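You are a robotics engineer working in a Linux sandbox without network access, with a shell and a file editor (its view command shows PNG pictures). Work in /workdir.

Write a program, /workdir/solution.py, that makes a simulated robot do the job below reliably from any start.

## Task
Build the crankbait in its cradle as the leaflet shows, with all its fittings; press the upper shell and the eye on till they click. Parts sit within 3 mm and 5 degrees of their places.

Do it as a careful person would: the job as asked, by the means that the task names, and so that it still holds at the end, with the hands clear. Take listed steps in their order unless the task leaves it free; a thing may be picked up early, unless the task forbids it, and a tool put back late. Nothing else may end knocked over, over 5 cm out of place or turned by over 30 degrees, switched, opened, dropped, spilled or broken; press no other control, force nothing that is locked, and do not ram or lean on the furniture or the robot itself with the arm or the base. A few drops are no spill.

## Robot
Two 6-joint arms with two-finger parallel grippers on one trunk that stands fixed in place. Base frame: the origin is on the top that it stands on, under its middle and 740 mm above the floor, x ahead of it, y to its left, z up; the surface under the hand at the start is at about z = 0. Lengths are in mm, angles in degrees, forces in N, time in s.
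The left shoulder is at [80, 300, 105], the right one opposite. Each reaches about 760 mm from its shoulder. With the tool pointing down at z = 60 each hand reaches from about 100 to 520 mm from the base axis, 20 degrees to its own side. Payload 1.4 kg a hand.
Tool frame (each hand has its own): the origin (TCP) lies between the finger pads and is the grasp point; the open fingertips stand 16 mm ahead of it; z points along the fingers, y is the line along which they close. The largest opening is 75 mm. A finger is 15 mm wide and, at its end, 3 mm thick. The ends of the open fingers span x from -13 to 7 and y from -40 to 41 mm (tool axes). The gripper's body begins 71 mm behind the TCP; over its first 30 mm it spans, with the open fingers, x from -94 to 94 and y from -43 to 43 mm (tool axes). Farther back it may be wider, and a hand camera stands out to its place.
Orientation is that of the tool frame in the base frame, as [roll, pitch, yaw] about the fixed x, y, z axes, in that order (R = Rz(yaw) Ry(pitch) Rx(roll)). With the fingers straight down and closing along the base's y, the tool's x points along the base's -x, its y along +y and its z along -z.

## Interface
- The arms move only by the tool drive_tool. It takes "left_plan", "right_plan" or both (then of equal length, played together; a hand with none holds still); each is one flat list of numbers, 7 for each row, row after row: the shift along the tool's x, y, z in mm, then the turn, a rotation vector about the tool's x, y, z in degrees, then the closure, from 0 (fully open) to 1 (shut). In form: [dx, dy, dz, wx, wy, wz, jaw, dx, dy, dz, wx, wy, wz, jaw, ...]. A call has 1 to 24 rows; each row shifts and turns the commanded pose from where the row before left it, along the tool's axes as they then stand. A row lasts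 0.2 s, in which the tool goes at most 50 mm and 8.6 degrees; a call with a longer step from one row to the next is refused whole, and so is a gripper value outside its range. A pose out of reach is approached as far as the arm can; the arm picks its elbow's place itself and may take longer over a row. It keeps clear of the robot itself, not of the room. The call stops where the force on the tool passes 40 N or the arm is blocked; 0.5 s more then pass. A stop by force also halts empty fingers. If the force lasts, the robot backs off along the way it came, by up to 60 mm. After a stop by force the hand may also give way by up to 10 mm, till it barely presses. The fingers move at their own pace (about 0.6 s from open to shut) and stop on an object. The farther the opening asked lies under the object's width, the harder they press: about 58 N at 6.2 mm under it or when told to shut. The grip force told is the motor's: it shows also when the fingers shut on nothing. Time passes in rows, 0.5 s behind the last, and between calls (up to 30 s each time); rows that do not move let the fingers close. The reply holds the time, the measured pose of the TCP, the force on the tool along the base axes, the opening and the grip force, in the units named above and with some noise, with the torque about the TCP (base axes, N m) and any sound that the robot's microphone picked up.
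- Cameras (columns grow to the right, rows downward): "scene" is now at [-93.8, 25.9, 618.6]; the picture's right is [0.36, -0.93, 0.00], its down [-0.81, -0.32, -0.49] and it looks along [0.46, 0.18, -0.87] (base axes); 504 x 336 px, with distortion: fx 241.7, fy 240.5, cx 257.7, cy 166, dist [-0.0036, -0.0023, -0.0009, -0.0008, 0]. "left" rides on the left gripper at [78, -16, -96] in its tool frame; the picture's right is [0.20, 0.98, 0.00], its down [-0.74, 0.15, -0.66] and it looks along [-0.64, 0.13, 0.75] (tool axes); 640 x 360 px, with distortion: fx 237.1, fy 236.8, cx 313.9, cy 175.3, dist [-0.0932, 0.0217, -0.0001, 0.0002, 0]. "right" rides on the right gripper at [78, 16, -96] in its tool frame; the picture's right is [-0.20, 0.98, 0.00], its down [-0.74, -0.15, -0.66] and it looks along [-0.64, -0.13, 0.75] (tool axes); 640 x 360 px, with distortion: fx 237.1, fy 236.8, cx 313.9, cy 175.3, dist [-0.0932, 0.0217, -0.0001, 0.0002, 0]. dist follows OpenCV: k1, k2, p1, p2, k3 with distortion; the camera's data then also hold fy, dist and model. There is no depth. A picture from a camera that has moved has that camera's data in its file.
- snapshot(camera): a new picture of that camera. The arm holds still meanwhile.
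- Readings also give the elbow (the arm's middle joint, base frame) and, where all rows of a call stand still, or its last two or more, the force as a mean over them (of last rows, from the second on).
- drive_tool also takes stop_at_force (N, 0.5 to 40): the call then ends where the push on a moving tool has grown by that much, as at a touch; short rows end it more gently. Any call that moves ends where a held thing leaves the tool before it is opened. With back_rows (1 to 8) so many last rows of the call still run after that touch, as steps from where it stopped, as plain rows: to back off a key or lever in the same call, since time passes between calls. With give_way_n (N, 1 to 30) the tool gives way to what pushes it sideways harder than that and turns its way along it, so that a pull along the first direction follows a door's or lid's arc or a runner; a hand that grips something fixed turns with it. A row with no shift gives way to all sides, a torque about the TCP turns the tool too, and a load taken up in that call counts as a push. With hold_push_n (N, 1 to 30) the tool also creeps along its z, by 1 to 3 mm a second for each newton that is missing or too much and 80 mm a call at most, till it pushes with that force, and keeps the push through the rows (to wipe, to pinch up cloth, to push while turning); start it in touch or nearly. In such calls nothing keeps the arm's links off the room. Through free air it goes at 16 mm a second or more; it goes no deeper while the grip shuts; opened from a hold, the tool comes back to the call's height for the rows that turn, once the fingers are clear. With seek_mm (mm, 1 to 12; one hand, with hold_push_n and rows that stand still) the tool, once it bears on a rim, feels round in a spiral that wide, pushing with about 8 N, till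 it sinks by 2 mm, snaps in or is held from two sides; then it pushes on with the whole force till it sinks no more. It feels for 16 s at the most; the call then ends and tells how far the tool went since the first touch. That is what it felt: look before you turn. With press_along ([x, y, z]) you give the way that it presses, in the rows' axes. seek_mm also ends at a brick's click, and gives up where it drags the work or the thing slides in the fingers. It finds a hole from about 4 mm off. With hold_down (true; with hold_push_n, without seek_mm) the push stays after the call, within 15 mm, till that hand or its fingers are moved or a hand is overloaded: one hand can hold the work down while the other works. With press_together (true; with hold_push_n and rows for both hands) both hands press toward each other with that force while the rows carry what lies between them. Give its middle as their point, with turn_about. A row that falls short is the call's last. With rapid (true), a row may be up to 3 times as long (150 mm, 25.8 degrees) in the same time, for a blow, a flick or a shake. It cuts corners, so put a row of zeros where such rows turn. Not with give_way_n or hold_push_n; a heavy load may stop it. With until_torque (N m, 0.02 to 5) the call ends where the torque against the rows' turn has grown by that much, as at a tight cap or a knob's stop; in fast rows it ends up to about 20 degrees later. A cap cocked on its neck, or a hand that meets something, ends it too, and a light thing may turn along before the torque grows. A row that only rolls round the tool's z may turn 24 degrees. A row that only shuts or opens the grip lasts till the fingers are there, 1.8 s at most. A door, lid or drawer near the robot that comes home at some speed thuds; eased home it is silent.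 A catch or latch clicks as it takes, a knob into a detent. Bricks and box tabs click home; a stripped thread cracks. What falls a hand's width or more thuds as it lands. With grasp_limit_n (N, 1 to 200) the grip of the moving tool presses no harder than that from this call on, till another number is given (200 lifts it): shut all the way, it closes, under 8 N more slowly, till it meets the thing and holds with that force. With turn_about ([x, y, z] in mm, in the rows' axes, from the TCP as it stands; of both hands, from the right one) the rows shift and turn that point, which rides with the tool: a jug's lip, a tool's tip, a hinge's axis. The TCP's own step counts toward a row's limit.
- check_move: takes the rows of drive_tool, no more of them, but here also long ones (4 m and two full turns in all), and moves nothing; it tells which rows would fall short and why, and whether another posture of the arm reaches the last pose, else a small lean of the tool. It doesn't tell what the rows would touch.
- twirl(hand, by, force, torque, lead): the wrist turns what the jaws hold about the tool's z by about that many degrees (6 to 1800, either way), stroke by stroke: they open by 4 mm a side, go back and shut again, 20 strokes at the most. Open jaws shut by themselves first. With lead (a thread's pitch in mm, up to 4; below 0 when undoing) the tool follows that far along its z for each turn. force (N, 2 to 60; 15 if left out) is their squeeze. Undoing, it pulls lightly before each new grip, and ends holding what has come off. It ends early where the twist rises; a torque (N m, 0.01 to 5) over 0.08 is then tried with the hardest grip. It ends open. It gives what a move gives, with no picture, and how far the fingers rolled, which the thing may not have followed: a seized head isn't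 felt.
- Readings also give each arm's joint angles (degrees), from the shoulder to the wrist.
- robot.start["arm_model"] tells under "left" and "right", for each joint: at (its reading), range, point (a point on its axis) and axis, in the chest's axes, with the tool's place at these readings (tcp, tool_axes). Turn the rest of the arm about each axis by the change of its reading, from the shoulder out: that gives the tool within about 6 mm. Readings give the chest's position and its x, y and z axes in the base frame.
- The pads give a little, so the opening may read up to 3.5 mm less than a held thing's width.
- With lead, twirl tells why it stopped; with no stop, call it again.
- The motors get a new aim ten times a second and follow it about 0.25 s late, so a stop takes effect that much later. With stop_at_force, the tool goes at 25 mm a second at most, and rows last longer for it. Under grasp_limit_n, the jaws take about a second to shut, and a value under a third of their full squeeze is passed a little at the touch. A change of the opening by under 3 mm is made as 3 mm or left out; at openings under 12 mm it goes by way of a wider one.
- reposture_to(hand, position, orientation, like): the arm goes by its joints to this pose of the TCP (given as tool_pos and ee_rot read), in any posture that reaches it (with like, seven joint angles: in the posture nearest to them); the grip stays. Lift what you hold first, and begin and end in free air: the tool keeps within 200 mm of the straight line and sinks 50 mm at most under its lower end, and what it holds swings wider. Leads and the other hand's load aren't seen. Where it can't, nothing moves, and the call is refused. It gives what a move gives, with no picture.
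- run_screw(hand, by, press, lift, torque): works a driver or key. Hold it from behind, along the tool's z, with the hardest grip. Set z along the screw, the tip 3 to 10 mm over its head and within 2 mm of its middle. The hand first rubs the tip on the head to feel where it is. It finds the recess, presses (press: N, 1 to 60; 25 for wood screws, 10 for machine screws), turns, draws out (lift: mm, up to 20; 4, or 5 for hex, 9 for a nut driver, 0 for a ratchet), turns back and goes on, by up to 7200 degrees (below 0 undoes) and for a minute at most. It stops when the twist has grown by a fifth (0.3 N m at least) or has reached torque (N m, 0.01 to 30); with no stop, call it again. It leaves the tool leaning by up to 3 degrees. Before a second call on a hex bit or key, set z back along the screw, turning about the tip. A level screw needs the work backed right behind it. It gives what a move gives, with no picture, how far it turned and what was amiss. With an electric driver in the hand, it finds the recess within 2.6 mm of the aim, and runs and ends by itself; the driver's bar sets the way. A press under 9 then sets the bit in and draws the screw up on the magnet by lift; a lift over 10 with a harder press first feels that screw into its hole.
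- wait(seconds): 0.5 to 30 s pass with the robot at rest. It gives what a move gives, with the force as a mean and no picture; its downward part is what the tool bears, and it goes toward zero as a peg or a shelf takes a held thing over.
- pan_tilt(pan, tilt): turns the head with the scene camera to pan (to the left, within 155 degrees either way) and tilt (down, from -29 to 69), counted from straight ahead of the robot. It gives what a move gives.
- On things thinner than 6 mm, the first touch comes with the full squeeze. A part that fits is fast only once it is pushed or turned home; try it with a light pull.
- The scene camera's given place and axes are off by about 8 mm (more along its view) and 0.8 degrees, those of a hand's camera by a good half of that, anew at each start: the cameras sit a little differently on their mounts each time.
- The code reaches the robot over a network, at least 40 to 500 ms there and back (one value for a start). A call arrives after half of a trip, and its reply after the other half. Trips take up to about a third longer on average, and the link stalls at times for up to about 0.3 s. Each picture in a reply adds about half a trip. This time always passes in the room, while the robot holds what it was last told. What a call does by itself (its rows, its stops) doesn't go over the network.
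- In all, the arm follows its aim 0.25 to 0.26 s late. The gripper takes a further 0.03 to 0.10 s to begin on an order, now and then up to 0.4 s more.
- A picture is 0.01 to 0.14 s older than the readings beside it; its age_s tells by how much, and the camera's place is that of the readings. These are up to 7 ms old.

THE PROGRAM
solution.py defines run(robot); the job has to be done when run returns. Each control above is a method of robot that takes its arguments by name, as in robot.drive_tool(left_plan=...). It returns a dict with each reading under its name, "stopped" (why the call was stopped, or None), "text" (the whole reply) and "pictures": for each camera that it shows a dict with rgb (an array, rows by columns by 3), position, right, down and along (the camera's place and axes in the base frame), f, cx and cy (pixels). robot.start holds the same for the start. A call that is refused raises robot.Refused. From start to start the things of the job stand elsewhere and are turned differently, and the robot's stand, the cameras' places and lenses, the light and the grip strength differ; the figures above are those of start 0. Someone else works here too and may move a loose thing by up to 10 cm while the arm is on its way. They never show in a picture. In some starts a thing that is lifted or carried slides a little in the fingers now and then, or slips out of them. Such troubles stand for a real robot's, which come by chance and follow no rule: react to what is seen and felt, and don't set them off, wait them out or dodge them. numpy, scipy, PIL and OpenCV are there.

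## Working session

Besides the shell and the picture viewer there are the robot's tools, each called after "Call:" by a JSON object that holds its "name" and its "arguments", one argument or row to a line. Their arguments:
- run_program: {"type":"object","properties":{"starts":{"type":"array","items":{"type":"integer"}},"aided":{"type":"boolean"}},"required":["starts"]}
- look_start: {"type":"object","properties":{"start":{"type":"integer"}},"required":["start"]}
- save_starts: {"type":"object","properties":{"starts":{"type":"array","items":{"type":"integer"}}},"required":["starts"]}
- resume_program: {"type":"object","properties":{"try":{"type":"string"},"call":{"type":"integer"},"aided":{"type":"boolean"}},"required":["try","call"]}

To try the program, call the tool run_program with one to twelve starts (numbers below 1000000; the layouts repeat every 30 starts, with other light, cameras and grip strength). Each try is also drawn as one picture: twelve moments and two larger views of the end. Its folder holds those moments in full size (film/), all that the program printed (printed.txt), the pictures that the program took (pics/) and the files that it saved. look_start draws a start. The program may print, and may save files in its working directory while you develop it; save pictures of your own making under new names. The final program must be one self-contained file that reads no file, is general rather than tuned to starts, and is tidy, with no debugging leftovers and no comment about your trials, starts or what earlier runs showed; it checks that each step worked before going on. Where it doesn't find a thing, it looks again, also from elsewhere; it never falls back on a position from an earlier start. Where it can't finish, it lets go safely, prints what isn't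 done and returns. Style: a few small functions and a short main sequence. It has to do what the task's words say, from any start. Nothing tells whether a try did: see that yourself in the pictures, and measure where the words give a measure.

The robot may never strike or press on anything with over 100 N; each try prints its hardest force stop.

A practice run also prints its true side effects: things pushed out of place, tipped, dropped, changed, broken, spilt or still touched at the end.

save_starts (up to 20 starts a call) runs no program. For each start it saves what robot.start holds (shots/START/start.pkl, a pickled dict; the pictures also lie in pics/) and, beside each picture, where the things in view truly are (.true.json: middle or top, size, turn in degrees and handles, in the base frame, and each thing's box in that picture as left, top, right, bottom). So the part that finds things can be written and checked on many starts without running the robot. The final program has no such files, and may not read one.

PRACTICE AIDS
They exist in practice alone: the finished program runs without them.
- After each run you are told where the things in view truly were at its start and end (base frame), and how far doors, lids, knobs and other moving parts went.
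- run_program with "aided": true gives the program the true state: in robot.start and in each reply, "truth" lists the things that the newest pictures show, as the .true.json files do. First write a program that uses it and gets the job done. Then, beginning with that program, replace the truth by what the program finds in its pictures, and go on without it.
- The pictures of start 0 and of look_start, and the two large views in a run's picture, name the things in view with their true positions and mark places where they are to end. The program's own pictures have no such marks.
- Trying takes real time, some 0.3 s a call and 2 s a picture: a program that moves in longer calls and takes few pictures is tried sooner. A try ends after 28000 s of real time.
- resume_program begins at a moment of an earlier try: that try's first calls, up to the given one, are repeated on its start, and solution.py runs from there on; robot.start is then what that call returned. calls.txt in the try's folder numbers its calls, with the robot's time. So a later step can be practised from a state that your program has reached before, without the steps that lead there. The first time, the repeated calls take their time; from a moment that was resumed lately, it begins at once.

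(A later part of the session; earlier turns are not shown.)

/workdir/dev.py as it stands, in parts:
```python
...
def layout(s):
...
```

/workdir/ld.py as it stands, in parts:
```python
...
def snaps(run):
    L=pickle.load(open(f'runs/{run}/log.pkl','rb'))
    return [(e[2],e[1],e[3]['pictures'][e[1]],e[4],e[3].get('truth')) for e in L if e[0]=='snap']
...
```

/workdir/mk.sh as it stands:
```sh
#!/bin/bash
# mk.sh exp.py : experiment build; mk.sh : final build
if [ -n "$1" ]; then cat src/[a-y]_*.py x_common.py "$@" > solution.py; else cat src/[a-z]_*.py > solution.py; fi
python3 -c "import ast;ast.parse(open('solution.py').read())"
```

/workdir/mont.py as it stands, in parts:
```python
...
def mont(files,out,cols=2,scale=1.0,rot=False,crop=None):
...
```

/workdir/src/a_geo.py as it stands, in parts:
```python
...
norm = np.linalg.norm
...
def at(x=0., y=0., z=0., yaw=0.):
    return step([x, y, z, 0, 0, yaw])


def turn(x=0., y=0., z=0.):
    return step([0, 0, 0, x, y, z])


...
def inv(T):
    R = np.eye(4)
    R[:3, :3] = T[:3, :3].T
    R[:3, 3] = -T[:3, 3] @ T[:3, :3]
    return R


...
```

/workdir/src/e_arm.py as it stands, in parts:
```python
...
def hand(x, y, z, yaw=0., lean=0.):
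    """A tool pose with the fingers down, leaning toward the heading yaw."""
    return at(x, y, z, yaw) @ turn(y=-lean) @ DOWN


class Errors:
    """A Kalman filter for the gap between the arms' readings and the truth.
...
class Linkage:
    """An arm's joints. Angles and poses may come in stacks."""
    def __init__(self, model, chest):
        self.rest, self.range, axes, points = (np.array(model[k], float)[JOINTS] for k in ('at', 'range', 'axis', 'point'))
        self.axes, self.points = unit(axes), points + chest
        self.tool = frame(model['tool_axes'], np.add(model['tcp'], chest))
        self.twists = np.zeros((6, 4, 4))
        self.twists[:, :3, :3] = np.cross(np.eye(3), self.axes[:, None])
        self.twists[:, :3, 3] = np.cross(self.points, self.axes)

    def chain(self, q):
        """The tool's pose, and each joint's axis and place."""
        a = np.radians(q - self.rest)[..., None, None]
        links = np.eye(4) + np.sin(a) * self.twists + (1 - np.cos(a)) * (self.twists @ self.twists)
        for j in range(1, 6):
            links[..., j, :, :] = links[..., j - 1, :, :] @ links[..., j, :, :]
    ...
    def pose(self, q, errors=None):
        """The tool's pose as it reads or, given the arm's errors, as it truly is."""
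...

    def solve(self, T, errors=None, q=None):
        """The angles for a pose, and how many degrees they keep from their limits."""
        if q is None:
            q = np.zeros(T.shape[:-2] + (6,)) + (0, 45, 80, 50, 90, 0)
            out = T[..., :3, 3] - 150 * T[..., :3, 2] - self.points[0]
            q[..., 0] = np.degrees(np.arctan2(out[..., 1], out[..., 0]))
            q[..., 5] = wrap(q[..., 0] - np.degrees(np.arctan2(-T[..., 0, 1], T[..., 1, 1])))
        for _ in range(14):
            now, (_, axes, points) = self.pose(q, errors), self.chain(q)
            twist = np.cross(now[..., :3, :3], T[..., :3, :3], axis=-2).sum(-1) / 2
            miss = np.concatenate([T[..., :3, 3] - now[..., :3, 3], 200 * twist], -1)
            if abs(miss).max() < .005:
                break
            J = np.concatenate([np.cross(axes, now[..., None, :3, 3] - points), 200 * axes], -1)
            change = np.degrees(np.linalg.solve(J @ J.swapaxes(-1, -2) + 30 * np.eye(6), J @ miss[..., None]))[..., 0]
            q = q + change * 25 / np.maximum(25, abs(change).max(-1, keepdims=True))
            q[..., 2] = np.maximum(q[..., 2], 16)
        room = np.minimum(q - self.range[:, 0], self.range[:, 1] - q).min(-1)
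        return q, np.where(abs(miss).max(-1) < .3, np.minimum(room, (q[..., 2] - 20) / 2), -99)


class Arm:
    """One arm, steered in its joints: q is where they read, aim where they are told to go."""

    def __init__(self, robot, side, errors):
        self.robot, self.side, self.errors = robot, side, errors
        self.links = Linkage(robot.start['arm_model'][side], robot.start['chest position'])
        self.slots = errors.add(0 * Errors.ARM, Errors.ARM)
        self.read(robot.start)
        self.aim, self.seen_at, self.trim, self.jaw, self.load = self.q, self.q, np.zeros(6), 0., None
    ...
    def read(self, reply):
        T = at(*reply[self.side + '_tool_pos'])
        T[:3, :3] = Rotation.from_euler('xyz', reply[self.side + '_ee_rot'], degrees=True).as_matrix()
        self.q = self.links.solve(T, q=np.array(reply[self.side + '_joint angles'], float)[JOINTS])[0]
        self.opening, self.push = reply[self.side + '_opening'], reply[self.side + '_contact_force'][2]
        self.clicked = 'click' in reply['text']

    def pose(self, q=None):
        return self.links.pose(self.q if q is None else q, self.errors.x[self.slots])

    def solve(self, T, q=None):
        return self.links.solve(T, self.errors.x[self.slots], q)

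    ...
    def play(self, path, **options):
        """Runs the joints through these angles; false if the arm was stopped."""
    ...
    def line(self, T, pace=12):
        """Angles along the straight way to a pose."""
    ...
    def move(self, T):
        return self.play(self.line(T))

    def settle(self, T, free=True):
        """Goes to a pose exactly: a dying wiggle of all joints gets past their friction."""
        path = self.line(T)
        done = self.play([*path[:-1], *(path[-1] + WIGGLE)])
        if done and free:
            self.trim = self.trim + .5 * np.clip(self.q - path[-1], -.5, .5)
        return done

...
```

View /workdir/start0/pics/000_scene.png

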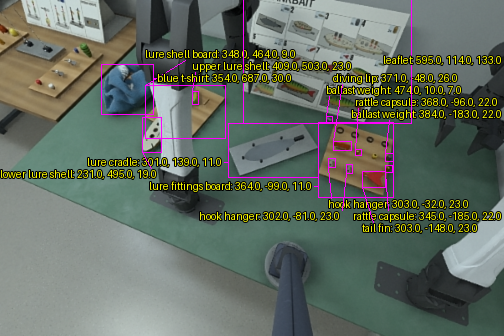

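```bash
cd /workdir && ls runs runs/010_start9 v | head -100 && cat ld.py mont.py && python3 -c "
from dev import *
L=layout(0)
for k,v in L.items():
    for t in v: print(k,{a:b for a,b in t.items() if a not in('name','box')})
"
```

```text
runs:
002_start1
004_start9
005_start9
006_start9
007_start10
008_start9
009_start9
010_start9

runs/010_start9:
calls.txt
film
film.png
log.pkl
pics
printed.txt
solution.py

v:
a.png
c.png
scenes0.png
scenes1.png
scenes2.png
scenes3.png
import pickle,numpy as np,cv2
def snaps(run):
    L=pickle.load(open(f'runs/{run}/log.pkl','rb'))
    return [(e[2],e[1],e[3]['pictures'][e[1]],e[4],e[3].get('truth')) for e in L if e[0]=='snap']
def bgr(p): return np.ascontiguousarray(p['rgb'][...,::-1])
def proj(p,X):
    X=np.atleast_2d(X).astype(float); R=np.array([p['right'],p['down'],p['along']])
    K=np.array([[p['f'],0,p['cx']],[0,p['fy'],p['cy']],[0,0,1]])
    return cv2.projectPoints((X-p['position'])@R.T,np.zeros(3),np.zeros(3),K,np.array(p['dist']))[0][:,0]
import cv2,numpy as np,sys
def mont(files,out,cols=2,scale=1.0,rot=False,crop=None):
    ims=[]
    for f in files:
        im=cv2.imread(f) if isinstance(f,str) else f
        if crop: im=im[crop[1]:crop[3],crop[0]:crop[2]]
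        if rot: im=im[::-1,::-1]
        im=cv2.resize(im,None,fx=scale,fy=scale,interpolation=cv2.INTER_CUBIC)
        if isinstance(f,str): cv2.putText(im,f.split('/')[-1][:-4],(3,14),0,0.45,(255,0,255),1)
        ims.append(im)
    h=max(i.shape[0] for i in ims); w=max(i.shape[1] for i in ims)
    ims=[cv2.copyMakeBorder(i,0,h-i.shape[0],0,w-i.shape[1],0) for i in ims]
    while len(ims)%cols: ims.append(np.zeros_like(ims[0]))
    cv2.imwrite(out,np.vstack([np.hstack(ims[i:i+cols]) for i in range(0,len(ims),cols)]))
lure cradle {'centre': [301.0, 139.0, 11.0], 'size': [250.0, 100.0, 21.0], 'yaw': -46.0, 'tilt': 0, 'foot_top_z': [0.0, 21.0]}
lower lure shell {'centre': [231.0, 495.0, 19.0], 'size': [160.0, 54.0, 19.0], 'yaw': 2.0, 'tilt': 7, 'foot_top_z': [-1.0, 39.0]}
ballast weight {'centre': [384.0, -183.0, 22.0], 'size': [14.0, 14.0, 20.0], 'yaw': 37.0, 'tilt': 0, 'foot_top_z': [12.0, 32.0]}
ballast weight {'centre': [474.0, 10.0, 7.0], 'size': [14.0, 14.0, 20.0], 'yaw': 156.0, 'tilt': 90, 'foot_top_z': [-3.0, 17.0]}
rattle capsule {'centre': [368.0, -96.0, 22.0], 'size': [11.0, 11.0, 20.0], 'yaw': -30.0, 'tilt': 0, 'foot_top_z': [12.0, 32.0]}
rattle capsule {'centre': [345.0, -185.0, 22.0], 'size': [11.0, 11.0, 20.0], 'yaw': -15.0, 'tilt': 0, 'foot_top_z': [12.0, 32.0]}
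hook hanger {'centre': [303.0, -32.0, 23.0], 'size': [16.0, 26.0, 2.0], 'yaw': -91.0, 'tilt': 0, 'foot_top_z': [22.0, 25.0]}
hook hanger {'centre': [302.0, -81.0, 23.0], 'size': [16.0, 26.0, 2.0], 'yaw': -91.0, 'tilt': 0, 'foot_top_z': [22.0, 25.0]}
diving lip {'centre': [371.0, -48.0, 26.0], 'size': [48.0, 3.0, 28.0], 'yaw': -91.0, 'tilt': 0, 'foot_top_z': [12.0, 40.0]}
tail fin {'centre': [303.0, -148.0, 23.0], 'size': [59.0, 44.0, 3.0], 'yaw': -91.0, 'tilt': 0, 'foot_top_z': [22.0, 25.0]}
upper lure shell {'centre': [409.0, 503.0, 23.0], 'size': [160.0, 54.0, 14.0], 'yaw': 58.0, 'tilt': 5, 'foot_top_z': [9.0, 37.0]}
lure eye {'centre': [373.0, -144.0, 22.0], 'size': [12.0, 12.0, 8.0], 'yaw': -91.0, 'tilt': 0, 'foot_top_z': [18.0, 26.0]}
lure shell board {'centre': [348.0, 464.0, 9.0], 'size': [180.0, 200.0, 18.0], 'yaw': -98.0, 'tilt': 0, 'foot_top_z': [0.0, 18.0]}
lure fittings board {'centre': [364.0, -99.0, 11.0], 'size': [180.0, 200.0, 22.0], 'yaw': -91.0, 'tilt': 0, 'foot_top_z': [0.0, 22.0]}
leaflet {'centre': [595.0, 114.0, 133.0], 'size': [420.0, 193.0, 265.0], 'yaw': -88.0, 'tilt': 0, 'foot_top_z': [0.0, 265.0]}
blue t-shirt {'centre': [354.0, 687.0, 30.0], 'corners': [[233.0, 682.0, 13.0], [374.0, 593.0, 2.0], [459.0, 719.0, 7.0], [395.0, 803.0, 10.0]], 'top_z': 99.0, 'own_corners': [[388.0, 800.0, 3.0], [296.0, 692.0, 2.0], [311.0, 678.0, 14.0], [429.0, 726.0, 1.0]], 'lies_open': 0.19, 'neck': [325.0, 624.0, 5.0]}
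```

```bash
cd /workdir && rm -f v/a.png && python3 -c "
from dev import *
S=snaps('006_start9')
print([(i,s[0],s[1]) for i,s in enumerate(S)])
idx=[0,8,10,19,27,31]
mont([np.ascontiguousarray(S[i][2]['rgb'][::-1,::-1,::-1]) for i in idx],'v/a.png',2)
"; cat x1.py | head -60
```

```text
[(0, 'lower', 'left'), (1, 'lower', 'left'), (2, 'lower', 'left'), (3, 'lower', 'left'), (4, 'lower', 'left'), (5, 'lower', 'left'), (6, 'lower', 'left'), (7, 'lower', 'left'), (8, 'upper', 'left'), (9, 'upper', 'left'), (10, 'cradle', 'left'), (11, 'cradle', 'left'), (12, 'cradle', 'left'), (13, 'cradle', 'left'), (14, 'cradle', 'left'), (15, 'jaw', 'left'), (16, 'jaw', 'left'), (17, 'jaw', 'left'), (18, 'jaw', 'left'), (19, 'hook hanger', 'right'), (20, 'hook hanger', 'right'), (21, 'hook hanger', 'right'), (22, 'hook hanger', 'right'), (23, 'hook hanger', 'right'), (24, 'hook hanger', 'right'), (25, 'hook hanger', 'right'), (26, 'hook hanger', 'right'), (27, 'diving lip', 'right'), (28, 'diving lip', 'right'), (29, 'diving lip', 'right'), (30, 'diving lip', 'right'), (31, 'tail fin', 'right'), (32, 'tail fin', 'right'), (33, 'tail fin', 'right'), (34, 'tail fin', 'right'), (35, 'lure eye', 'right'), (36, 'lure eye', 'right'), (37, 'lure eye', 'right'), (38, 'lure eye', 'right')]
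def run(robot):
  try:
    L=XArm(robot,'left'); rng=np.random.default_rng(0)
    t={t['name']:t for t in robot.start['truth']}['lure cradle']; c=np.array([*t['centre'][:2],10.])
    M=inv(L.T)@Picture(robot.start['pictures']['left']).camera
    L.go(hand(330,250,140))
    B=np.array([.3,.7,.55,.5,.55,.5])*[1,1,-1,1,1,1]
    def dith(hi,lo,n,hold=1): return [B*a*(-1)**k for k,a in enumerate(np.linspace(hi,lo,n)) for _ in range(hold)]+[0*B]
    T0=hand(c[0]+20,c[1]-10,60,-40,10); L.go(T0)
    modes={'plain':[],'d3':dith(2.2,.8,12)}
    for name,tail in modes.items():
        for k in range(10):
            T=at(*rng.normal(0,3,3))@T0@turn(*rng.normal(0,.7,3)); L.go(T,name,tail); L.snap(name)
    L.go(T0,'w',modes['d3']); p=L.T[:3,3]; L.go(at(1.5,0,0)@T0); print(L.T[:3,3]-p)
    for k in range(4): L.read(robot.wait(seconds=10)); print(L.T[:3,3]-p)
    n=0
    while n<26:
        R=hand(0,0,0,rng.uniform(-150,70),rng.uniform(-30,25))@turn(x=rng.uniform(-15,15))
        cam=R@M; d=unit(cam[:3,2]-.3*cam[:3,1]); T=at(*(c+[*rng.normal(0,20,2),0]-rng.uniform(170,260)*d-cam[:3,3]))@R
        if T[2,3]<70 or T[0,3]>440 or L.K.solve(T)[1]<4: continue
        L.go(at(0,0,0)@T,'cal',modes['d3'] if n%2 else []); L.snap('cal'); n+=1
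    L.go(hand(200,-10,100,-50))
    for j in(.2,.5,.75):
        L.jaw=j; L.play([L.cq]*3); L.snap('jaw')
  finally: dump()
```

View /workdir/v/a.png

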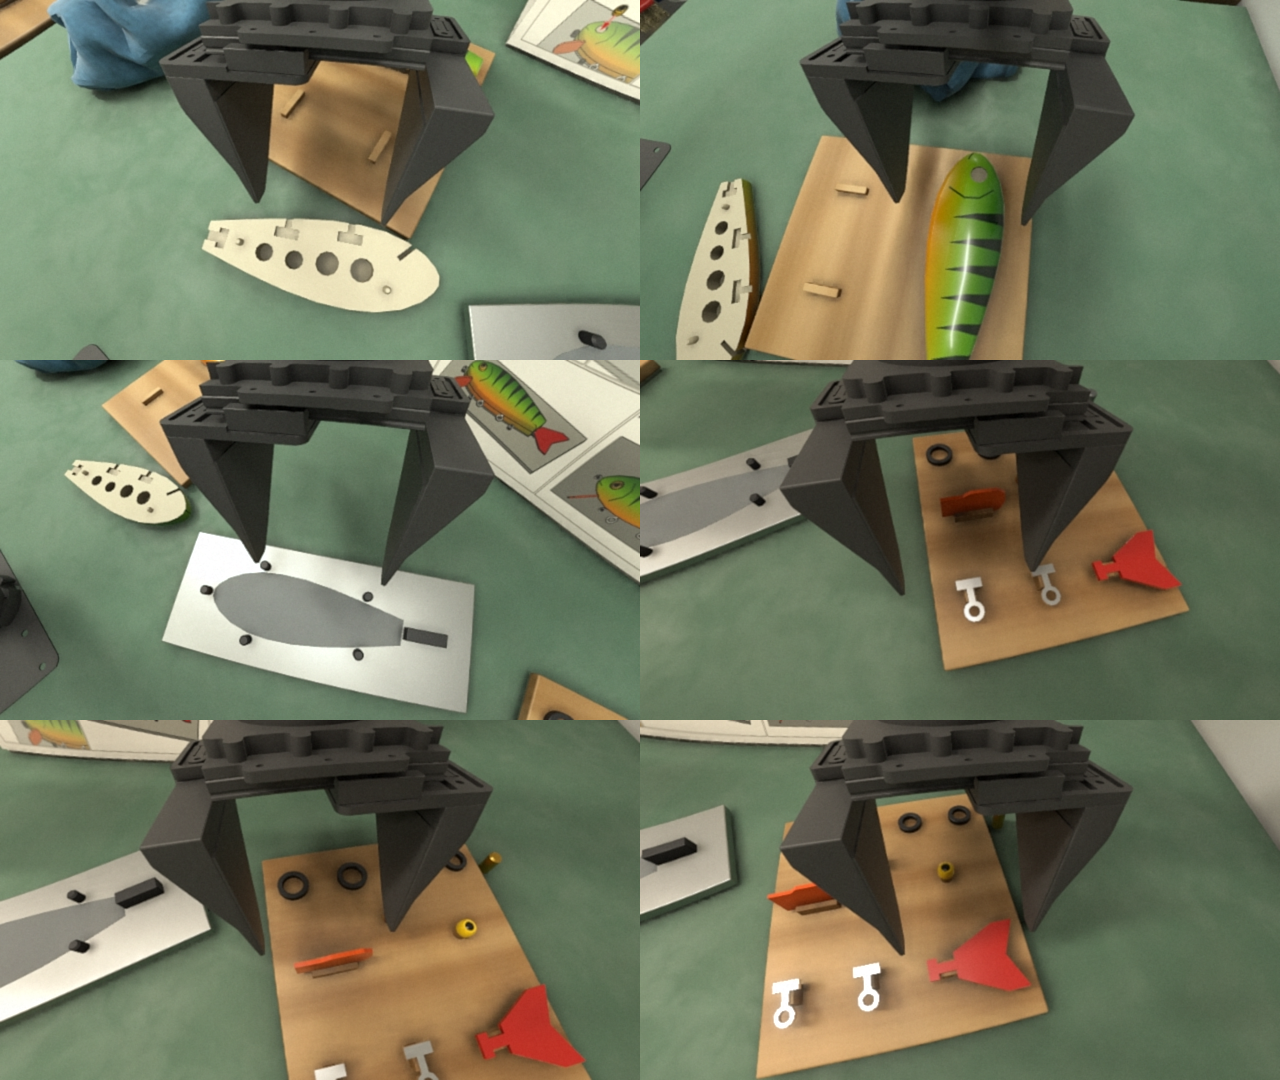

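```bash
cd /workdir && cat x2.py; cat runs/007_start10/printed.txt | head -60; cat runs/010_start9/calls.txt | head -20; cat p1.py
```

```text
def run(robot):
  try:
    L=XArm(robot,'left'); rng=np.random.default_rng(0)
    L.go(hand(330,250,140))
    B=np.array([.3,.7,.55,.5,.55,.5])
    def dith(hi,lo,n,hold,S=1): return [S*B*a*(-1)**k for k,a in enumerate(np.linspace(hi,lo,n)) for _ in range(hold)]+[0*B]
    T0=hand(310,56,60,-40,10); L.go(T0); d3=dith(2.2,.8,12,1)
    def test(name,Ts,tail):
        E=[]
        for T in Ts: L.go(T,name,tail); E.append(np.r_[L.T[:3,3]-T[:3,3],L.q-L.cq])
        E=np.array(E); print(name,'sd',E.std(0)); print('  x',E[:,0],'\n  y',E[:,1],'\n  z',E[:,2])
    test('still',[T0]*8,[])
    test('same',[T0]*8,d3)
    test('ramp',[at(.25*k)@T0 for k in range(16)],d3)
    test('plain ramp',[at(4+.3*k)@T0 for k in range(30)],[])
    test('alt',[at(*rng.normal(0,2,3))@T0 for k in range(10)],dith(2.2,.8,12,1,np.array([1,1,-1,1,1,1])))
    test('long',[at(*rng.normal(0,2,3))@T0 for k in range(10)],dith(2.2,.3,22,1))
  finally: dump()
left [190. -20.  90.] err [-1.9  0.4 -0.1] [-0.1  0.4 -0.5  0.7 -0.7  0.5] None t 2.8
left [330. 300. 130.] err [ 4.5 -0.5 -2.2] [ 0.2  0.9 -0.5 -0.6  0.2 -0.3] None t 13.8
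right [ 230. -300.  110.] err [0.2 3.  1.7] [ 0.3  0.6 -0.7  0.7 -0.6  0.6] None t 15.3
right [ 260. -170.  110.] err [-0.4 -3.4  0.1] [-0.4  0.3 -0.3  0.7  0.5  0.6] None t 26.5
left [250.  40.  60.] err [1.1 1.8 4.6] [-0.4 -0.6 -0.2  0.5 -0.3 -0.9] None t 28.7
left [250.  40.  60.] err [0.7 1.3 0.5] [-0.4 -0.4  0.4 -0.3 -0.1  0.3] None t 30.5
left [250.  40.  60.] err [ 1.1  1.4 -2.8] [-0.4  0.8 -0.3  0.3 -0.1  0.3] None t 32.4
left [250.  40.  60.] err [-0.3  2.5 -2.1] [-0.2  0.5 -0.1  0.5 -0.1  0.5] None t 34.6
unreachable [250.  40.  60.] -165.79453372842374
right [ 260. -150.  200.] err [ 0.2 -0.4 -4.2] [ 0.3 -0.1  0.8 -0.7  0.7  0.1] None t 35.9
left [250.  40.  60.] err [-1.9 -0.7  0.2] [ 0.3 -0.5  0.5 -0.5 -0.2 -0.7] None t 40.3
left [250.  40.  60.] err [1.5 0.7 1.3] [-0.5 -0.4  0.2 -0.3 -0.2  0.4] None t 43.4
right [ 330. -300.  130.] err [-3.   2.8  0.1] [ 0.2 -0.7  0.9 -0.2 -0.9 -0.7] None t 46.7
left [300. 250. 130.] err [ 3.5 -1.6 -2.4] [ 0.5  0.9 -0.5 -0.3  0.3 -0.4] None t 49.7
unreachable [348.26466426 439.37192768  69.91102915] -3.4187317619591653
unreachable [369.08047984 441.68108385  69.5707963 ] -0.32938876891560653
unreachable [368.6191375  457.58644381  69.5707963 ] -11.006613220223315
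unreachable [358.04196045 469.47411129  69.5707963 ] -5.6176932920296
1 1.3 s drive_tool
2 3.3 s drive_tool
3 4.3 s drive_tool
4 4.6 s snapshot
5 5.7 s drive_tool
6 6.0 s snapshot
7 7.1 s drive_tool
8 7.3 s snapshot
9 8.6 s drive_tool
10 8.8 s snapshot
11 10.0 s drive_tool
12 10.2 s snapshot
13 11.4 s drive_tool
14 11.6 s snapshot
15 12.8 s drive_tool
16 13.0 s snapshot
17 14.2 s drive_tool
18 14.4 s snapshot
19 15.5 s drive_tool
20 15.8 s snapshot
from dev import *
d=pickle.load(open('shots/9/start.pkl','rb')); K={s:Linkage(d['arm_model'][s],d['chest position']) for s in('left','right')}
leans=np.arange(-35,41,5)
def ok(side,Ts):
    Ts=np.array(Ts); up=Ts.copy(); up[:,2,3]+=35
    return (K[side].solve(Ts)[1]>4)&(K[side].solve(up)[1]>2)
def rng(m): return '%3d..%-3d'%(leans[m].min(),leans[m].max()) if m.any() else '   --   '
for s in STARTS:
    T=layout(s); c=T['lure cradle'][0]; b=T['lure fittings board'][0]; C=flatpose(c,24)@at(-12); B=flatpose(b)
    line='%2d C%4d%5d%5d B%4d%5d%5d'%(s,*c['centre'][:2],c['yaw'],*b['centre'][:2],b['yaw'])
    for name,P,S,g,yaw in [('h1',ON_BOARD['front hanger'],at(*RECESSES[0],-3),(0,-17.5,14),90),('h2',ON_BOARD['rear hanger'],at(*RECESSES[1],-3),(0,-17.5,14),90),('lip',ON_BOARD['lip'],SLIT,(28,0,18),0),('fin',ON_BOARD['fin'],at(65,0,-3),(52,0,14),0)]:
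        line+=' |'+name
        for side in K:
            for flip in(0,180):
                G=[hand(*g,yaw+flip,l) for l in leans]; m=ok(side,[B@P@x for x in G])&ok(side,[C@S@x for x in G])
                if m.any(): line+=' %s%s%d..%d'%(side[0].upper(),'+-'[flip>0],leans[m].min(),leans[m].max())
    print(line)
```

```bash
cd /workdir && cat > x_common.py <<'E'


import pickle, time
np.set_printoptions(precision=2,suppress=True,linewidth=200)
LOG=[]
def dump(): pickle.dump(LOG,open('log.pkl','wb'))
E
cat > x3.py <<'E'
def run(robot):
  try:
    E=Errors(); L=Arm(robot,'left',E); rng=np.random.default_rng(int(robot.start['left_tool_pos'][0]*10))
    B=np.array([.25,.7,.55,.5,.5,.5]); S=np.array([.3,.7,-.55,.5,.55,.5])
    L.move(hand(330,250,140)); T0=hand(310,120,85,-40,10); L.move(T0)
    for k in range(4): L.settle(T0)
    print('trim',L.trim)
    def err(T): return np.r_[L.pose()[:3,3]-T[:3,3], L.q-L.solve(T,L.q)[0]]
    def creep(T,n=1,f=1.):
        q=L.solve(T,L.q)[0]
        for _ in range(n):
            d=q-L.q; L.play([np.where(abs(d)>.04,q+f*B*np.sign(d),q)]*2)
    res={}
    for rep in range(6):
        for name in 'comp','dith','dith2','compd':
            T=at(*rng.normal(0,2,3))@T0@turn(*rng.normal(0,.5,3)); L.settle(T); res.setdefault('settle',[]).append(err(T))
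            G=at(z=-8)@T; qs=L.line(G,1.1); d=qs[-1]-L.q; alt=(-1)**np.arange(len(qs))[:,None]
            if name=='comp': L.play(qs+B*np.sign(d)*(abs(d)>.04))
            if name=='dith': L.play([*(qs+1.2*alt*S),qs[-1]+1.1*S,qs[-1]-S,qs[-1]])
            if name=='dith2': L.play([*(qs+1.6*alt*S),qs[-1]+1.4*S,qs[-1]-1.2*S,qs[-1]+S,qs[-1]])
            if name=='compd': L.play([*(qs+.6*B*np.sign(d)*(abs(d)>.04)+.6*alt*S),qs[-1]])
            res.setdefault(name,[]).append(err(G))
            if name in('comp','dith'):
                for k in range(2): creep(G); res.setdefault(name+'+creep%d'%k,[]).append(err(G))
    for a in(1.,1.4,1.8,2.2):
        L.settle(T0); p=L.q; L.play([p+a*S,p]); print('pulse',a,err(T0))
    for k,v in res.items(): v=np.array(v); print('%-14s'%k,'mean',v.mean(0),'sd',v.std(0))
    LOG.append(res)
  finally: dump()
E
./mk.sh x3.py
```

```text
(no output)
```

Call:
{"name": "run_program", "arguments": {
  "starts": [10,9,4],
  "aided": true
}}

```text
start 10: the program ran to its end; ended at 183 s after 86 calls; force stops 0; side effects: none; picture: runs/011_start10/film.png
truly, at the start (base frame, mm): lure cradle middle [329.0, 202.0, 11.0], turned -169.0 degrees; lower lure shell middle [126.0, 475.0, 17.0], turned 72.0 degrees; ballast weight middle [199.0, -28.0, 10.0], turned 83.0 degrees; rattle capsule middle [426.0, -112.0, 10.0], turned -13.0 degrees; hook hanger middle [244.0, 26.0, 23.0], turned -90.0 degrees; ballast weight middle [191.0, 15.0, 10.0], turned -106.0 degrees; rattle capsule middle [396.0, -28.0, 22.0], turned 63.0 degrees; hook hanger middle [244.0, -24.0, 23.0], turned -90.0 degrees; diving lip middle [312.0, 11.0, 26.0], turned -90.0 degrees; tail fin middle [246.0, -91.0, 23.0], turned -90.0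 degrees; upper lure shell middle [347.0, 449.0, 19.0], turned 100.0 degrees; leaflet middle [576.0, 220.0, 133.0], turned -90.0 degrees; lure shell board middle [250.0, 478.0, 9.0], turned -86.0 degrees; lure fittings board middle [306.0, -40.0, 11.0], turned -90.0 degrees
truly, at the end (base frame, mm): lure cradle middle [329.0, 202.0, 11.0], turned -169.0 degrees; lower lure shell middle [126.0, 475.0, 17.0], turned 72.0 degrees; ballast weight middle [199.0, -28.0, 10.0], turned 83.0 degrees; rattle capsule middle [426.0, -112.0, 10.0], turned -13.0 degrees; hook hanger middle [244.0, 26.0, 23.0], turned -90.0 degrees; ballast weight middle [191.0, 15.0, 10.0], turned -106.0 degrees; rattle capsule middle [396.0, -28.0, 22.0], turned 63.0 degrees; hook hanger middle [244.0, -24.0, 23.0], turned -90.0 degrees; diving lip middle [312.0, 11.0, 26.0], turned -90.0 degrees; tail fin middle [246.0, -91.0, 23.0], turned -90.0 degrees; upper lure shell middle [347.0, 449.0, 19.0], turned 100.0 degrees; lure fittings board middle [306.0, -40.0, 11.0], turned -90.0 degrees; leaflet middle [576.0, 220.0, 133.0], turned -90.0 degrees; lure shell board middle [250.0, 478.0, 9.0], turned -86.0 degrees
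trim [0.04 0.09 0.01 0.04 0.12 0.03]
pulse 1.0 [-0.3  -0.8   0.4   0.15  0.13 -0.24  0.21  0.02  0.05]
pulse 1.4 [ 0.3   0.3   0.5  -0.03  0.18 -0.32  0.33  0.14  0.17]
pulse 1.8 [-0.3   0.2  -0.1   0.11  0.28 -0.3   0.4   0.28  0.3 ]
pulse 2.2 [ 0.7   0.5  -0.   -0.05  0.32 -0.37  0.33  0.26  0.25]
settle         mean [ 0.11  0.02 -0.13 -0.01  0.02  0.   -0.02 -0.   -0.02] sd [0.34 0.43 0.42 0.08 0.11 0.16 0.14 0.09 0.13]
comp           mean [-0.7   0.39 -0.02  0.02  0.09 -0.1   0.29 -0.   -0.  ] sd [0.33 0.46 1.15 0.11 0.11 0.27 0.28 0.13 0.05]
comp+creep0    mean [-0.34  0.67 -0.04 -0.08  0.03 -0.02  0.18 -0.04 -0.06] sd [0.34 0.52 0.55 0.12 0.08 0.09 0.12 0.12 0.15]
comp+creep1    mean [-0.34 -0.01 -0.15  0.03  0.05 -0.03  0.09 -0.    0.09] sd [0.37 0.4  0.36 0.1  0.06 0.09 0.09 0.09 0.14]
dith           mean [ 0.24  0.18  1.98 -0.05 -0.18 -0.24  0.28  0.01  0.05] sd [0.66 0.46 0.89 0.11 0.09 0.19 0.11 0.12 0.07]
dith+creep0    mean [-0.54 -0.02 -1.04  0.08  0.09  0.14 -0.07  0.04  0.03] sd [0.69 0.54 0.44 0.12 0.05 0.14 0.13 0.06 0.08]
dith+creep1    mean [ 0.08  0.28  0.58 -0.07 -0.07 -0.06  0.1  -0.04 -0.02] sd [0.57 0.84 0.79 0.08 0.11 0.18 0.09 0.08 0.14]
dith2          mean [ 0.45  0.03  1.1  -0.02  0.   -0.25  0.22  0.08  0.06] sd [0.23 0.54 0.69 0.1  0.13 0.1  0.1  0.08 0.01]
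compd          mean [-0.32  0.29  0.92 -0.05 -0.02 -0.19  0.32 -0.05  0.07] sd [0.37 0.31 0.82 0.06 0.07 0.18 0.19 0.1  0.19]

start 9: the program ran to its end; ended at 202 s after 86 calls; force stops 0; side effects: none; picture: runs/011_start9/film.png
truly, at the start (base frame, mm): lure cradle middle [290.0, 66.0, 11.0], turned -57.0 degrees; lower lure shell middle [236.0, 297.0, 10.0], turned 113.0 degrees; ballast weight middle [475.0, -212.0, 10.0], turned -122.0 degrees; rattle capsule middle [398.0, -287.0, 10.0], turned 119.0 degrees; hook hanger middle [228.0, -161.0, 23.0], turned -73.0 degrees; ballast weight middle [470.0, -274.0, 10.0], turned -154.0 degrees; rattle capsule middle [336.0, -194.0, 22.0], turned 28.0 degrees; hook hanger middle [243.0, -208.0, 23.0], turned -73.0 degrees; diving lip middle [298.0, -155.0, 26.0], turned -73.0 degrees; tail fin middle [264.0, -272.0, 23.0], turned -73.0 degrees; upper lure shell middle [427.0, 348.0, 25.0], turned -88.0 degrees; lure eye middle [330.0, -246.0, 22.0], turned -73.0 degrees; lure shell board middle [377.0, 345.0, 9.0], turned -87.0 degrees; lure fittings board middle [307.0, -206.0, 11.0], turned -73.0 degrees; blue t-shirt middle [354.0, 587.0, 30.0], its own corners (two of the hem, then the upper outer ends) [[388.0, 700.0, 3.0], [296.0, 592.0, 2.0], [311.0, 578.0, 14.0], [429.0, 626.0, 1.0]], the middle of its top edge [325.0, 524.0, 5.0], 19% lying open; leaflet middle [606.0, 44.0, 133.0], turned -90.0 degrees
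truly, at the end (base frame, mm): lure cradle middle [290.0, 66.0, 11.0], turned -57.0 degrees; lower lure shell middle [236.0, 297.0, 10.0], turned 113.0 degrees; ballast weight middle [475.0, -212.0, 10.0], turned -122.0 degrees; rattle capsule middle [398.0, -287.0, 10.0], turned 119.0 degrees; hook hanger middle [228.0, -161.0, 23.0], turned -73.0 degrees; ballast weight middle [470.0, -274.0, 10.0], turned -154.0 degrees; rattle capsule middle [336.0, -194.0, 22.0], turned 28.0 degrees; hook hanger middle [243.0, -208.0, 23.0], turned -73.0 degrees; diving lip middle [298.0, -155.0, 26.0], turned -73.0 degrees; tail fin middle [264.0, -272.0, 23.0], turned -73.0 degrees; upper lure shell middle [427.0, 348.0, 25.0], turned -88.0 degrees; lure eye middle [330.0, -246.0, 22.0], turned -73.0 degrees; lure fittings board middle [307.0, -206.0, 11.0], turned -73.0 degrees; lure shell board middle [377.0, 345.0, 9.0], turned -87.0 degrees; leaflet middle [606.0, 44.0, 133.0], turned -90.0 degrees
trim [ 0.08  0.01  0.32 -0.23  0.04 -0.07]
pulse 1.0 [ 1.2  -0.5   0.   -0.07  0.18 -0.21 -0.07  0.02  0.13]
pulse 1.4 [ 0.4   0.5   0.5  -0.13 -0.01 -0.11  0.11  0.03  0.17]
pulse 1.8 [-0.1   0.6   0.3   0.02  0.07 -0.15  0.26  0.25  0.22]
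pulse 2.2 [ 0.2   0.6  -0.6   0.01  0.33 -0.24  0.29  0.24  0.1 ]
settle         mean [-0.   -0.    0.07  0.   -0.   -0.01  0.02  0.01  0.01] sd [0.57 0.54 0.58 0.1  0.12 0.12 0.14 0.09 0.13]
comp           mean [ 0.34 -0.21  1.13 -0.04 -0.07 -0.18  0.13 -0.09 -0.14] sd [0.48 0.28 0.7  0.09 0.12 0.23 0.26 0.16 0.23]
comp+creep0    mean [ 0.02 -0.17  0.24 -0.01  0.06 -0.12  0.11 -0.07 -0.02] sd [0.48 1.03 0.8  0.11 0.1  0.22 0.2  0.15 0.24]
comp+creep1    mean [ 0.47 -0.54  0.63  0.01  0.01 -0.16  0.02 -0.03  0.04] sd [0.42 0.84 0.68 0.09 0.05 0.17 0.13 0.17 0.26]
dith           mean [ 1.12 -0.61  2.23  0.01 -0.22 -0.25  0.03  0.1   0.09] sd [0.68 0.5  0.72 0.09 0.15 0.1  0.18 0.05 0.13]
dith+creep0    mean [-0.18 -0.09  0.28  0.02 -0.01 -0.06  0.09 -0.03 -0.03] sd [0.6  0.69 0.23 0.07 0.08 0.08 0.16 0.12 0.15]
dith+creep1    mean [ 0.15  0.03 -0.15 -0.02 -0.01  0.04 -0.08  0.01  0.06] sd [0.46 0.49 0.83 0.09 0.08 0.13 0.13 0.09 0.19]
dith2          mean [ 0.65 -0.37  1.39  0.09 -0.12 -0.19  0.06  0.21  0.08] sd [0.53 0.35 0.31 0.08 0.1  0.11 0.13 0.1  0.14]
compd          mean [ 0.52 -0.55  1.24  0.03 -0.04 -0.25  0.12  0.01  0.02] sd [0.49 0.4  1.29 0.07 0.11 0.25 0.24 0.12 0.03]

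start 4: the program ran to its end; ended at 184 s after 86 calls; force stops 0; side effects: none; picture: runs/011_start4/film.png
truly, at the start (base frame, mm): lure cradle middle [291.0, 218.0, 11.0], turned 8.0 degrees; lower lure shell middle [151.0, 461.0, 22.0], turned -121.0 degrees; ballast weight middle [474.0, -43.0, 10.0], turned 139.0 degrees; rattle capsule middle [379.0, -190.0, 22.0], turned 64.0 degrees; hook hanger middle [304.0, -53.0, 23.0], turned -83.0 degrees; ballast weight middle [442.0, -145.0, 22.0], turned -164.0 degrees; rattle capsule middle [319.0, -21.0, 10.0], turned -149.0 degrees; hook hanger middle [310.0, -103.0, 23.0], turned -83.0 degrees; diving lip middle [373.0, -60.0, 26.0], turned -83.0 degrees; tail fin middle [320.0, -169.0, 23.0], turned -83.0 degrees; upper lure shell middle [310.0, 503.0, 21.0], turned -99.0 degrees; lure eye middle [389.0, -155.0, 22.0], turned -83.0 degrees; leaflet middle [606.0, 225.0, 133.0], turned -89.0 degrees; lure fittings board middle [373.0, -111.0, 11.0], turned -83.0 degrees; lure shell board middle [256.0, 430.0, 9.0], turned -80.0 degrees; blue t-shirt middle [354.0, 687.0, 30.0], its own corners (two of the hem, then the upper outer ends) [[388.0, 800.0, 3.0], [296.0, 692.0, 2.0], [311.0, 678.0, 14.0], [429.0, 726.0, 1.0]], the middle of its top edge [325.0, 624.0, 5.0], 19% lying open
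truly, at the end (base frame, mm): lure cradle middle [291.0, 218.0, 11.0], turned 8.0 degrees; lower lure shell middle [151.0, 461.0, 22.0], turned -121.0 degrees; ballast weight middle [474.0, -43.0, 10.0], turned 139.0 degrees; rattle capsule middle [379.0, -190.0, 22.0], turned 64.0 degrees; hook hanger middle [304.0, -53.0, 23.0], turned -83.0 degrees; ballast weight middle [442.0, -145.0, 22.0], turned -164.0 degrees; rattle capsule middle [319.0, -21.0, 10.0], turned -149.0 degrees; hook hanger middle [310.0, -103.0, 23.0], turned -83.0 degrees; diving lip middle [373.0, -60.0, 26.0], turned -83.0 degrees; tail fin middle [320.0, -169.0, 23.0], turned -83.0 degrees; upper lure shell middle [310.0, 503.0, 21.0], turned -99.0 degrees; lure eye middle [389.0, -155.0, 22.0], turned -83.0 degrees; lure fittings board middle [373.0, -111.0, 11.0], turned -83.0 degrees; leaflet middle [606.0, 225.0, 133.0], turned -89.0 degrees; lure shell board middle [256.0, 430.0, 9.0], turned -80.0 degrees
trim [ 0.01  0.06  0.12  0.01 -0.   -0.09]
pulse 1.0 [-0.5  -0.3   0.2   0.1   0.04 -0.09  0.15  0.02  0.1 ]
pulse 1.4 [ 0.5  -0.8  -0.2   0.02  0.29 -0.29  0.11 -0.09  0.01]
pulse 1.8 [-0.4   0.7  -0.   -0.04  0.39 -0.45  0.66  0.04 -0.04]
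pulse 2.2 [-0.3   0.2  -0.1   0.    0.2  -0.21  0.3   0.05  0.2 ]
settle         mean [ 0.01  0.23 -0.09 -0.04 -0.01  0.03 -0.01 -0.01 -0.03] sd [0.59 0.54 0.58 0.1  0.12 0.15 0.13 0.1  0.09]
comp           mean [ 0.32 -0.49  0.67  0.02  0.08 -0.25  0.16 -0.01  0.07] sd [0.34 0.52 0.7  0.06 0.12 0.15 0.19 0.06 0.12]
comp+creep0    mean [ 0.31  0.19  0.47 -0.03 -0.02 -0.09  0.08  0.03 -0.09] sd [0.44 0.51 0.8  0.06 0.09 0.21 0.19 0.05 0.19]
comp+creep1    mean [-0.13 -0.11  0.32  0.03 -0.05 -0.02  0.04  0.02  0.03] sd [0.61 0.47 0.62 0.07 0.15 0.23 0.29 0.11 0.18]
dith           mean [ 1.12 -0.68  1.9  -0.   -0.19 -0.21 -0.04  0.05  0.07] sd [0.39 0.33 0.6  0.08 0.03 0.14 0.23 0.18 0.11]
dith+creep0    mean [-0.08  0.08  0.69 -0.03 -0.04 -0.12  0.17 -0.06 -0.04] sd [0.39 0.8  0.51 0.11 0.1  0.08 0.11 0.06 0.14]
dith+creep1    mean [ 0.52 -0.07  0.19  0.02  0.   -0.05 -0.05  0.15  0.12] sd [0.31 0.92 0.62 0.11 0.1  0.06 0.08 0.1  0.2 ]
dith2          mean [ 0.73 -0.46  1.27  0.03 -0.05 -0.24  0.08  0.12  0.16] sd [0.31 0.45 0.76 0.06 0.21 0.13 0.13 0.12 0.14]
compd          mean [ 1.07 -0.66  1.98 -0.01 -0.06 -0.38  0.16  0.04  0.13] sd [0.38 0.26 0.84 0.06 0.12 0.18 0.23 0.11 0.11]
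```

```bash
cd /workdir; ls runs; tail -n 1 runs/01[1-3]*/calls.txt
```

```text
002_start1
004_start9
005_start9
006_start9
007_start10
008_start9
009_start9
010_start9
011_start10
011_start4
011_start9
==> runs/011_start10/calls.txt <==
86 182.5 s drive_tool

==> runs/011_start4/calls.txt <==
86 183.6 s drive_tool

==> runs/011_start9/calls.txt <==
86 201.5 s drive_tool
```

```bash
cd /workdir
python3 -c "
from dev import *
import time
d=pickle.load(open('shots/9/start.pkl','rb')); K=Linkage(d['arm_model']['left'],d['chest position'])
print(K.rest,K.range.T,K.axes,K.points,K.tool,sep='\n')
for q in [(0,-70,115,88,90,0),(0,-60,130,88,90,0),(0,-40,120,88,90,0),(0,-30,110,88,90,0),(0,-20,100,88,90,0)]:
    T,a,p=K.chain(np.array(q,float)); print(q,T[:3,3],T[:3,2],p[2],p[3])
Ts=np.array([hand(*np.random.uniform((150,0,20),(450,500,60)),np.random.uniform(-180,180),np.random.uniform(-35,40)) for _ in range(10000)])
t=time.time(); q,r=K.solve(Ts); print(time.time()-t,(r>3).mean())
"
```

```text
[ 0.47 25.08 75.46 80.31 89.31  0.58]
[[-148.  -88.    2.  -88.    2. -118.]
 [ 173.  118.  175.   88.  178.  118.]]
[[ 0.    0.   -1.  ]
 [ 0.01  1.    0.  ]
 [ 0.01  1.    0.  ]
 [ 0.01  1.    0.  ]
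 [ 1.   -0.01 -0.01]
 [ 0.01  0.01  1.  ]]
[[ 60.  300.   64.1]
 [ 80.  299.8 105. ]
 [191.9 298.9 344.2]
 [443.7 296.8 358.4]
 [482.1 296.5 283.8]
 [442.1 296.4 249.1]]
[[ -1.    -0.    -0.01 396.2 ]
 [ -0.     1.    -0.01 294.8 ]
 [  0.01  -0.01  -1.   118.7 ]
 [  0.     0.     0.     1.  ]]
(0, -70, 115, 88, 90, 0) [108.46 300.01 214.87] [ 0.73  0.   -0.68] [-168.17  299.98  195.28] [-37.4  299.95 410.94]
(0, -60, 130, 88, 90, 0) [110.27 300.01 137.85] [ 0.37  0.   -0.93] [-148.72  299.98  237.01] [ 60.94 299.95 377.19]
(0, -40, 120, 88, 90, 0) [148.06 300.01 164.65] [ 0.21  0.   -0.98] [-89.78 299.98 307.27] [141.04 299.95 408.92]
(0, -30, 110, 88, 90, 0) [185.76 300.01 191.05] [ 0.21  0.   -0.98] [-52.07 299.98 333.68] [178.74 299.95 435.33]
(0, -20, 100, 88, 90, 0) [227.48 300.01 210.52] [ 0.21  0.   -0.98] [-10.36 299.98 353.14] [220.46 299.95 454.79]
1.9773504734039307 0.439
```

```bash
cd /workdir && python3 - <<'E'
import re
s=open('src/e_arm.py').read()
a=s.index('    def solve(self, T, errors=None, q=None):'); b=s.index('class Arm:')
s=s[:a]+'''    def bends(self, T):
        """The angles between the links for a pose, by the plain geometry of the arm."""
        wrist = (T @ self.wrist)[..., :3] - self.points[0]
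        heading = np.arctan2(wrist[..., 1], wrist[..., 0])
        x, y, z = ((T[..., 0, k] + 1j * T[..., 1, k]) * np.exp(-1j * heading) for k in range(3))
        pitch = np.arctan2(-z.real, -T[..., 2, 2])
        upper, fore, drop = self.lengths
        reach = wrist[..., 2] + 1j * norm(wrist[..., :2], axis=-1) - self.shoulder + drop * np.exp(1j * pitch)
        elbow = np.arccos(np.clip((abs(reach) ** 2 - upper ** 2 - fore ** 2) / (2 * upper * fore), -1, 1))
        lift = np.angle(reach / (upper + fore * np.exp(1j * elbow)))
        return np.degrees(np.stack([-heading, lift, elbow, pitch - lift - elbow,
                                    np.arctan2(z.imag, np.hypot(z.real, T[..., 2, 2])), np.arctan2(-x.imag, y.imag)], -1))

    def solve(self, T, errors=None, rounds=5):
        """The angles for a pose, and how many degrees they keep from their limits."""
        zero, aim = self.rest - self.bends(self.tool), T
        for _ in range(rounds):
            aim = aim @ np.linalg.solve(self.pose(zero + self.bends(aim), errors), T)
        q = zero + self.bends(aim)
        return q, np.minimum(np.minimum(q - self.range[:, 0], self.range[:, 1] - q).min(-1), (q[..., 2] - 25) / 2)


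'''+s[b:]
s=s.replace('''        self.twists[:, :3, 3] = np.cross(self.points, self.axes)
''','''        self.twists[:, :3, 3] = np.cross(self.points, self.axes)
        base, shoulder, elbow, hinge, swivel, roll = self.points
        wrist = roll + self.axes[5] * ((swivel - roll) @ self.axes[5])
        self.wrist = inv(self.tool) @ [*wrist, 1]
        self.shoulder = (shoulder - base)[2] + 1j * norm((shoulder - base)[:2])
        self.lengths = norm(elbow - shoulder), norm(hinge - elbow), norm(wrist - hinge)
''')
open('src/e_arm.py','w').write(s)
E
python3 -c "
from dev import *
import time
d=pickle.load(open('shots/9/start.pkl','rb'))
for side in('left','right'):
  K=Linkage(d['arm_model'][side],d['chest position']); print(K.lengths,K.wrist,K.shoulder)
  q=np.random.uniform((-80,-40,35,-85,50,-115),(80,90,140,85,130,115),(10000,6)); e=np.random.normal(0,1,30)*Errors.ARM
  for err in(None,e):
    Ts=K.pose(q,err); k=(Ts[:,2,2]<-.3)&(norm(Ts[:,:2,3]-K.points[0,:2],axis=1)>150)&(Ts[:,2,3]>0)&((Ts@K.wrist)[:,0]>100); 
    for r in(0,1,3,5):
        t=time.time(); q2,room=K.solve(Ts[k],err,r); print(r,k.sum(),time.time()-t,np.percentile(abs(q2-q[k]).max(1),[50,99,100]))
"
```

```text
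(np.float64(264.08154043779734), np.float64(252.20882220889894), np.float64(74.02332248357331)) [ -43.95   -0.04 -166.37    1.  ] (40.900000000000006+20.00099997500125j)
0 2184 0.0030663013458251953 [0.01 0.02 0.04]
1 2184 0.018678665161132812 [0. 0. 0.]
3 2184 0.04959988594055176 [0. 0. 0.]
5 2184 0.06720614433288574 [0. 0. 0.]
0 2014 0.0037283897399902344 [ 4.01  7.61 12.  ]
1 2014 0.03217029571533203 [0.31 2.   3.43]
3 2014 0.0908195972442627 [0.   0.01 0.03]
5 2014 0.13575410842895508 [0. 0. 0.]
(np.float64(264.0101134426482), np.float64(252.25132308870056), np.float64(73.99223333908215)) [ -44.03   -0.04 -166.3     1.  ] (40.900000000000006+20.00099997500125j)
0 2135 0.0033652782440185547 [138.15 227.71 231.41]
1 2135 0.018532752990722656 [100.14 270.27 324.76]
3 2135 0.05030655860900879 [101.23 267.62 321.97]
5 2135 0.08592939376831055 [100.04 275.93 324.75]
0 2009 0.006462812423706055 [136.91 228.02 231.17]
1 2009 0.04135894775390625 [ 98.19 268.77 350.09]
3 2009 0.09955739974975586 [ 95.54 269.89 332.22]
5 2009 0.15868282318115234 [ 99.17 271.87 363.29]
```

```bash
cd /workdir && python3 - <<'E'
s=open('src/e_arm.py').read()
s=s.replace('''        self.lengths = norm(''','''        self.senses = np.sign(self.axes[range(6), [2, 1, 1, 1, 0, 2]])
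        self.lengths = norm(''')
s=s.replace('''        return np.degrees(np.stack([-heading, lift, elbow, pitch - lift - elbow,
                                    np.arctan2(z.imag, np.hypot(z.real, T[..., 2, 2])), np.arctan2(-x.imag, y.imag)], -1))''','''        swivel, roll = np.arctan2(z.imag, np.hypot(z.real, T[..., 2, 2])), np.arctan2(-x.imag, y.imag)
        return self.senses * np.degrees(np.stack([heading, lift, elbow, pitch - lift - elbow, swivel, roll], -1))''')
open('src/e_arm.py','w').write(s)
E
python3 -c "
from dev import *
import time
for st in (9,3,17):
 d=pickle.load(open(f'shots/{st}/start.pkl','rb'))
 for side in('left','right'):
  K=Linkage(d['arm_model'][side],d['chest position']); print(K.senses,K.range.T.ravel(),K.points[0],d['chest position'],np.round(d['chest axes'],3).ravel())
  q=np.random.uniform((-80,-40,35,-85,50,-115),(80,90,140,85,130,115),(10000,6)); e=np.random.normal(0,1,30)*Errors.ARM
  for err in(e,):
    Ts=K.pose(q,err); k=(Ts[:,2,2]<-.3)&(norm(Ts[:,:2,3]-K.points[0,:2],axis=1)>150)&(Ts[:,2,3]>0)&((Ts@K.wrist)[:,0]>100); 
    for r in(1,4):
        t=time.time(); q2,room=K.solve(Ts[k],err,r); print(r,k.sum(),time.time()-t,np.percentile(abs(q2-q[k]).max(1),[50,99,100]))
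"
```

```text
[-1.  1.  1.  1.  1.  1.] [-148.  -88.    2.  -88.    2. -118.  173.  118.  175.   88.  178.  118.] [ 60.  300.   64.1] [0.0, 0.0, 105.0] [1. 0. 0. 0. 1. 0. 0. 0. 1.]
1 2037 0.02944779396057129 [0.51 2.25 3.8 ]
4 2037 0.10599875450134277 [0.   0.   0.87]
[ 1.  1.  1.  1. -1. -1.] [-148.  -88.    2.  -88.    2. -118.  173.  118.  175.   88.  178.  118.] [  60.  -300.    64.1] [0.0, 0.0, 105.0] [1. 0. 0. 0. 1. 0. 0. 0. 1.]
1 2123 0.032462358474731445 [0.26 0.7  1.73]
4 2123 0.11849856376647949 [0.   0.   0.01]
[-1.  1.  1.  1.  1.  1.] [-148.  -88.    2.  -88.    2. -118.  173.  118.  175.   88.  178.  118.] [ 59.9 300.   64.2] [-0.1, -0.0, 105.1] [1. 0. 0. 0. 1. 0. 0. 0. 1.]
1 2076 0.03095865249633789 [0.1  0.83 1.5 ]
4 2076 0.11518573760986328 [0. 0. 0.]
[ 1.  1.  1.  1. -1. -1.] [-148.  -88.    2.  -88.    2. -118.  173.  118.  175.   88.  178.  118.] [  59.9 -300.    64.2] [-0.1, -0.0, 105.1] [1. 0. 0. 0. 1. 0. 0. 0. 1.]
1 2227 0.03714489936828613 [0.13 0.72 1.  ]
4 2227 0.1302192211151123 [0.   0.   0.01]
[-1.  1.  1.  1.  1.  1.] [-148.  -88.    2.  -88.    2. -118.  173.  118.  175.   88.  178.  118.] [ 60.1 300.1  64.2] [0.1, 0.1, 105.1] [1. 0. 0. 0. 1. 0. 0. 0. 1.]
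1 2036 0.03286910057067871 [0.09 0.5  0.84]
4 2036 0.12118887901306152 [0. 0. 0.]
[ 1.  1.  1.  1. -1. -1.] [-148.  -88.    2.  -88.    2. -118.  173.  118.  175.   88.  178.  118.] [  60.1 -299.9   64.2] [0.1, 0.1, 105.1] [1. 0. 0. 0. 1. 0. 0. 0. 1.]
1 2033 0.02328348159790039 [0.23 1.23 2.08]
4 2033 0.07633376121520996 [0. 0. 0.]
```

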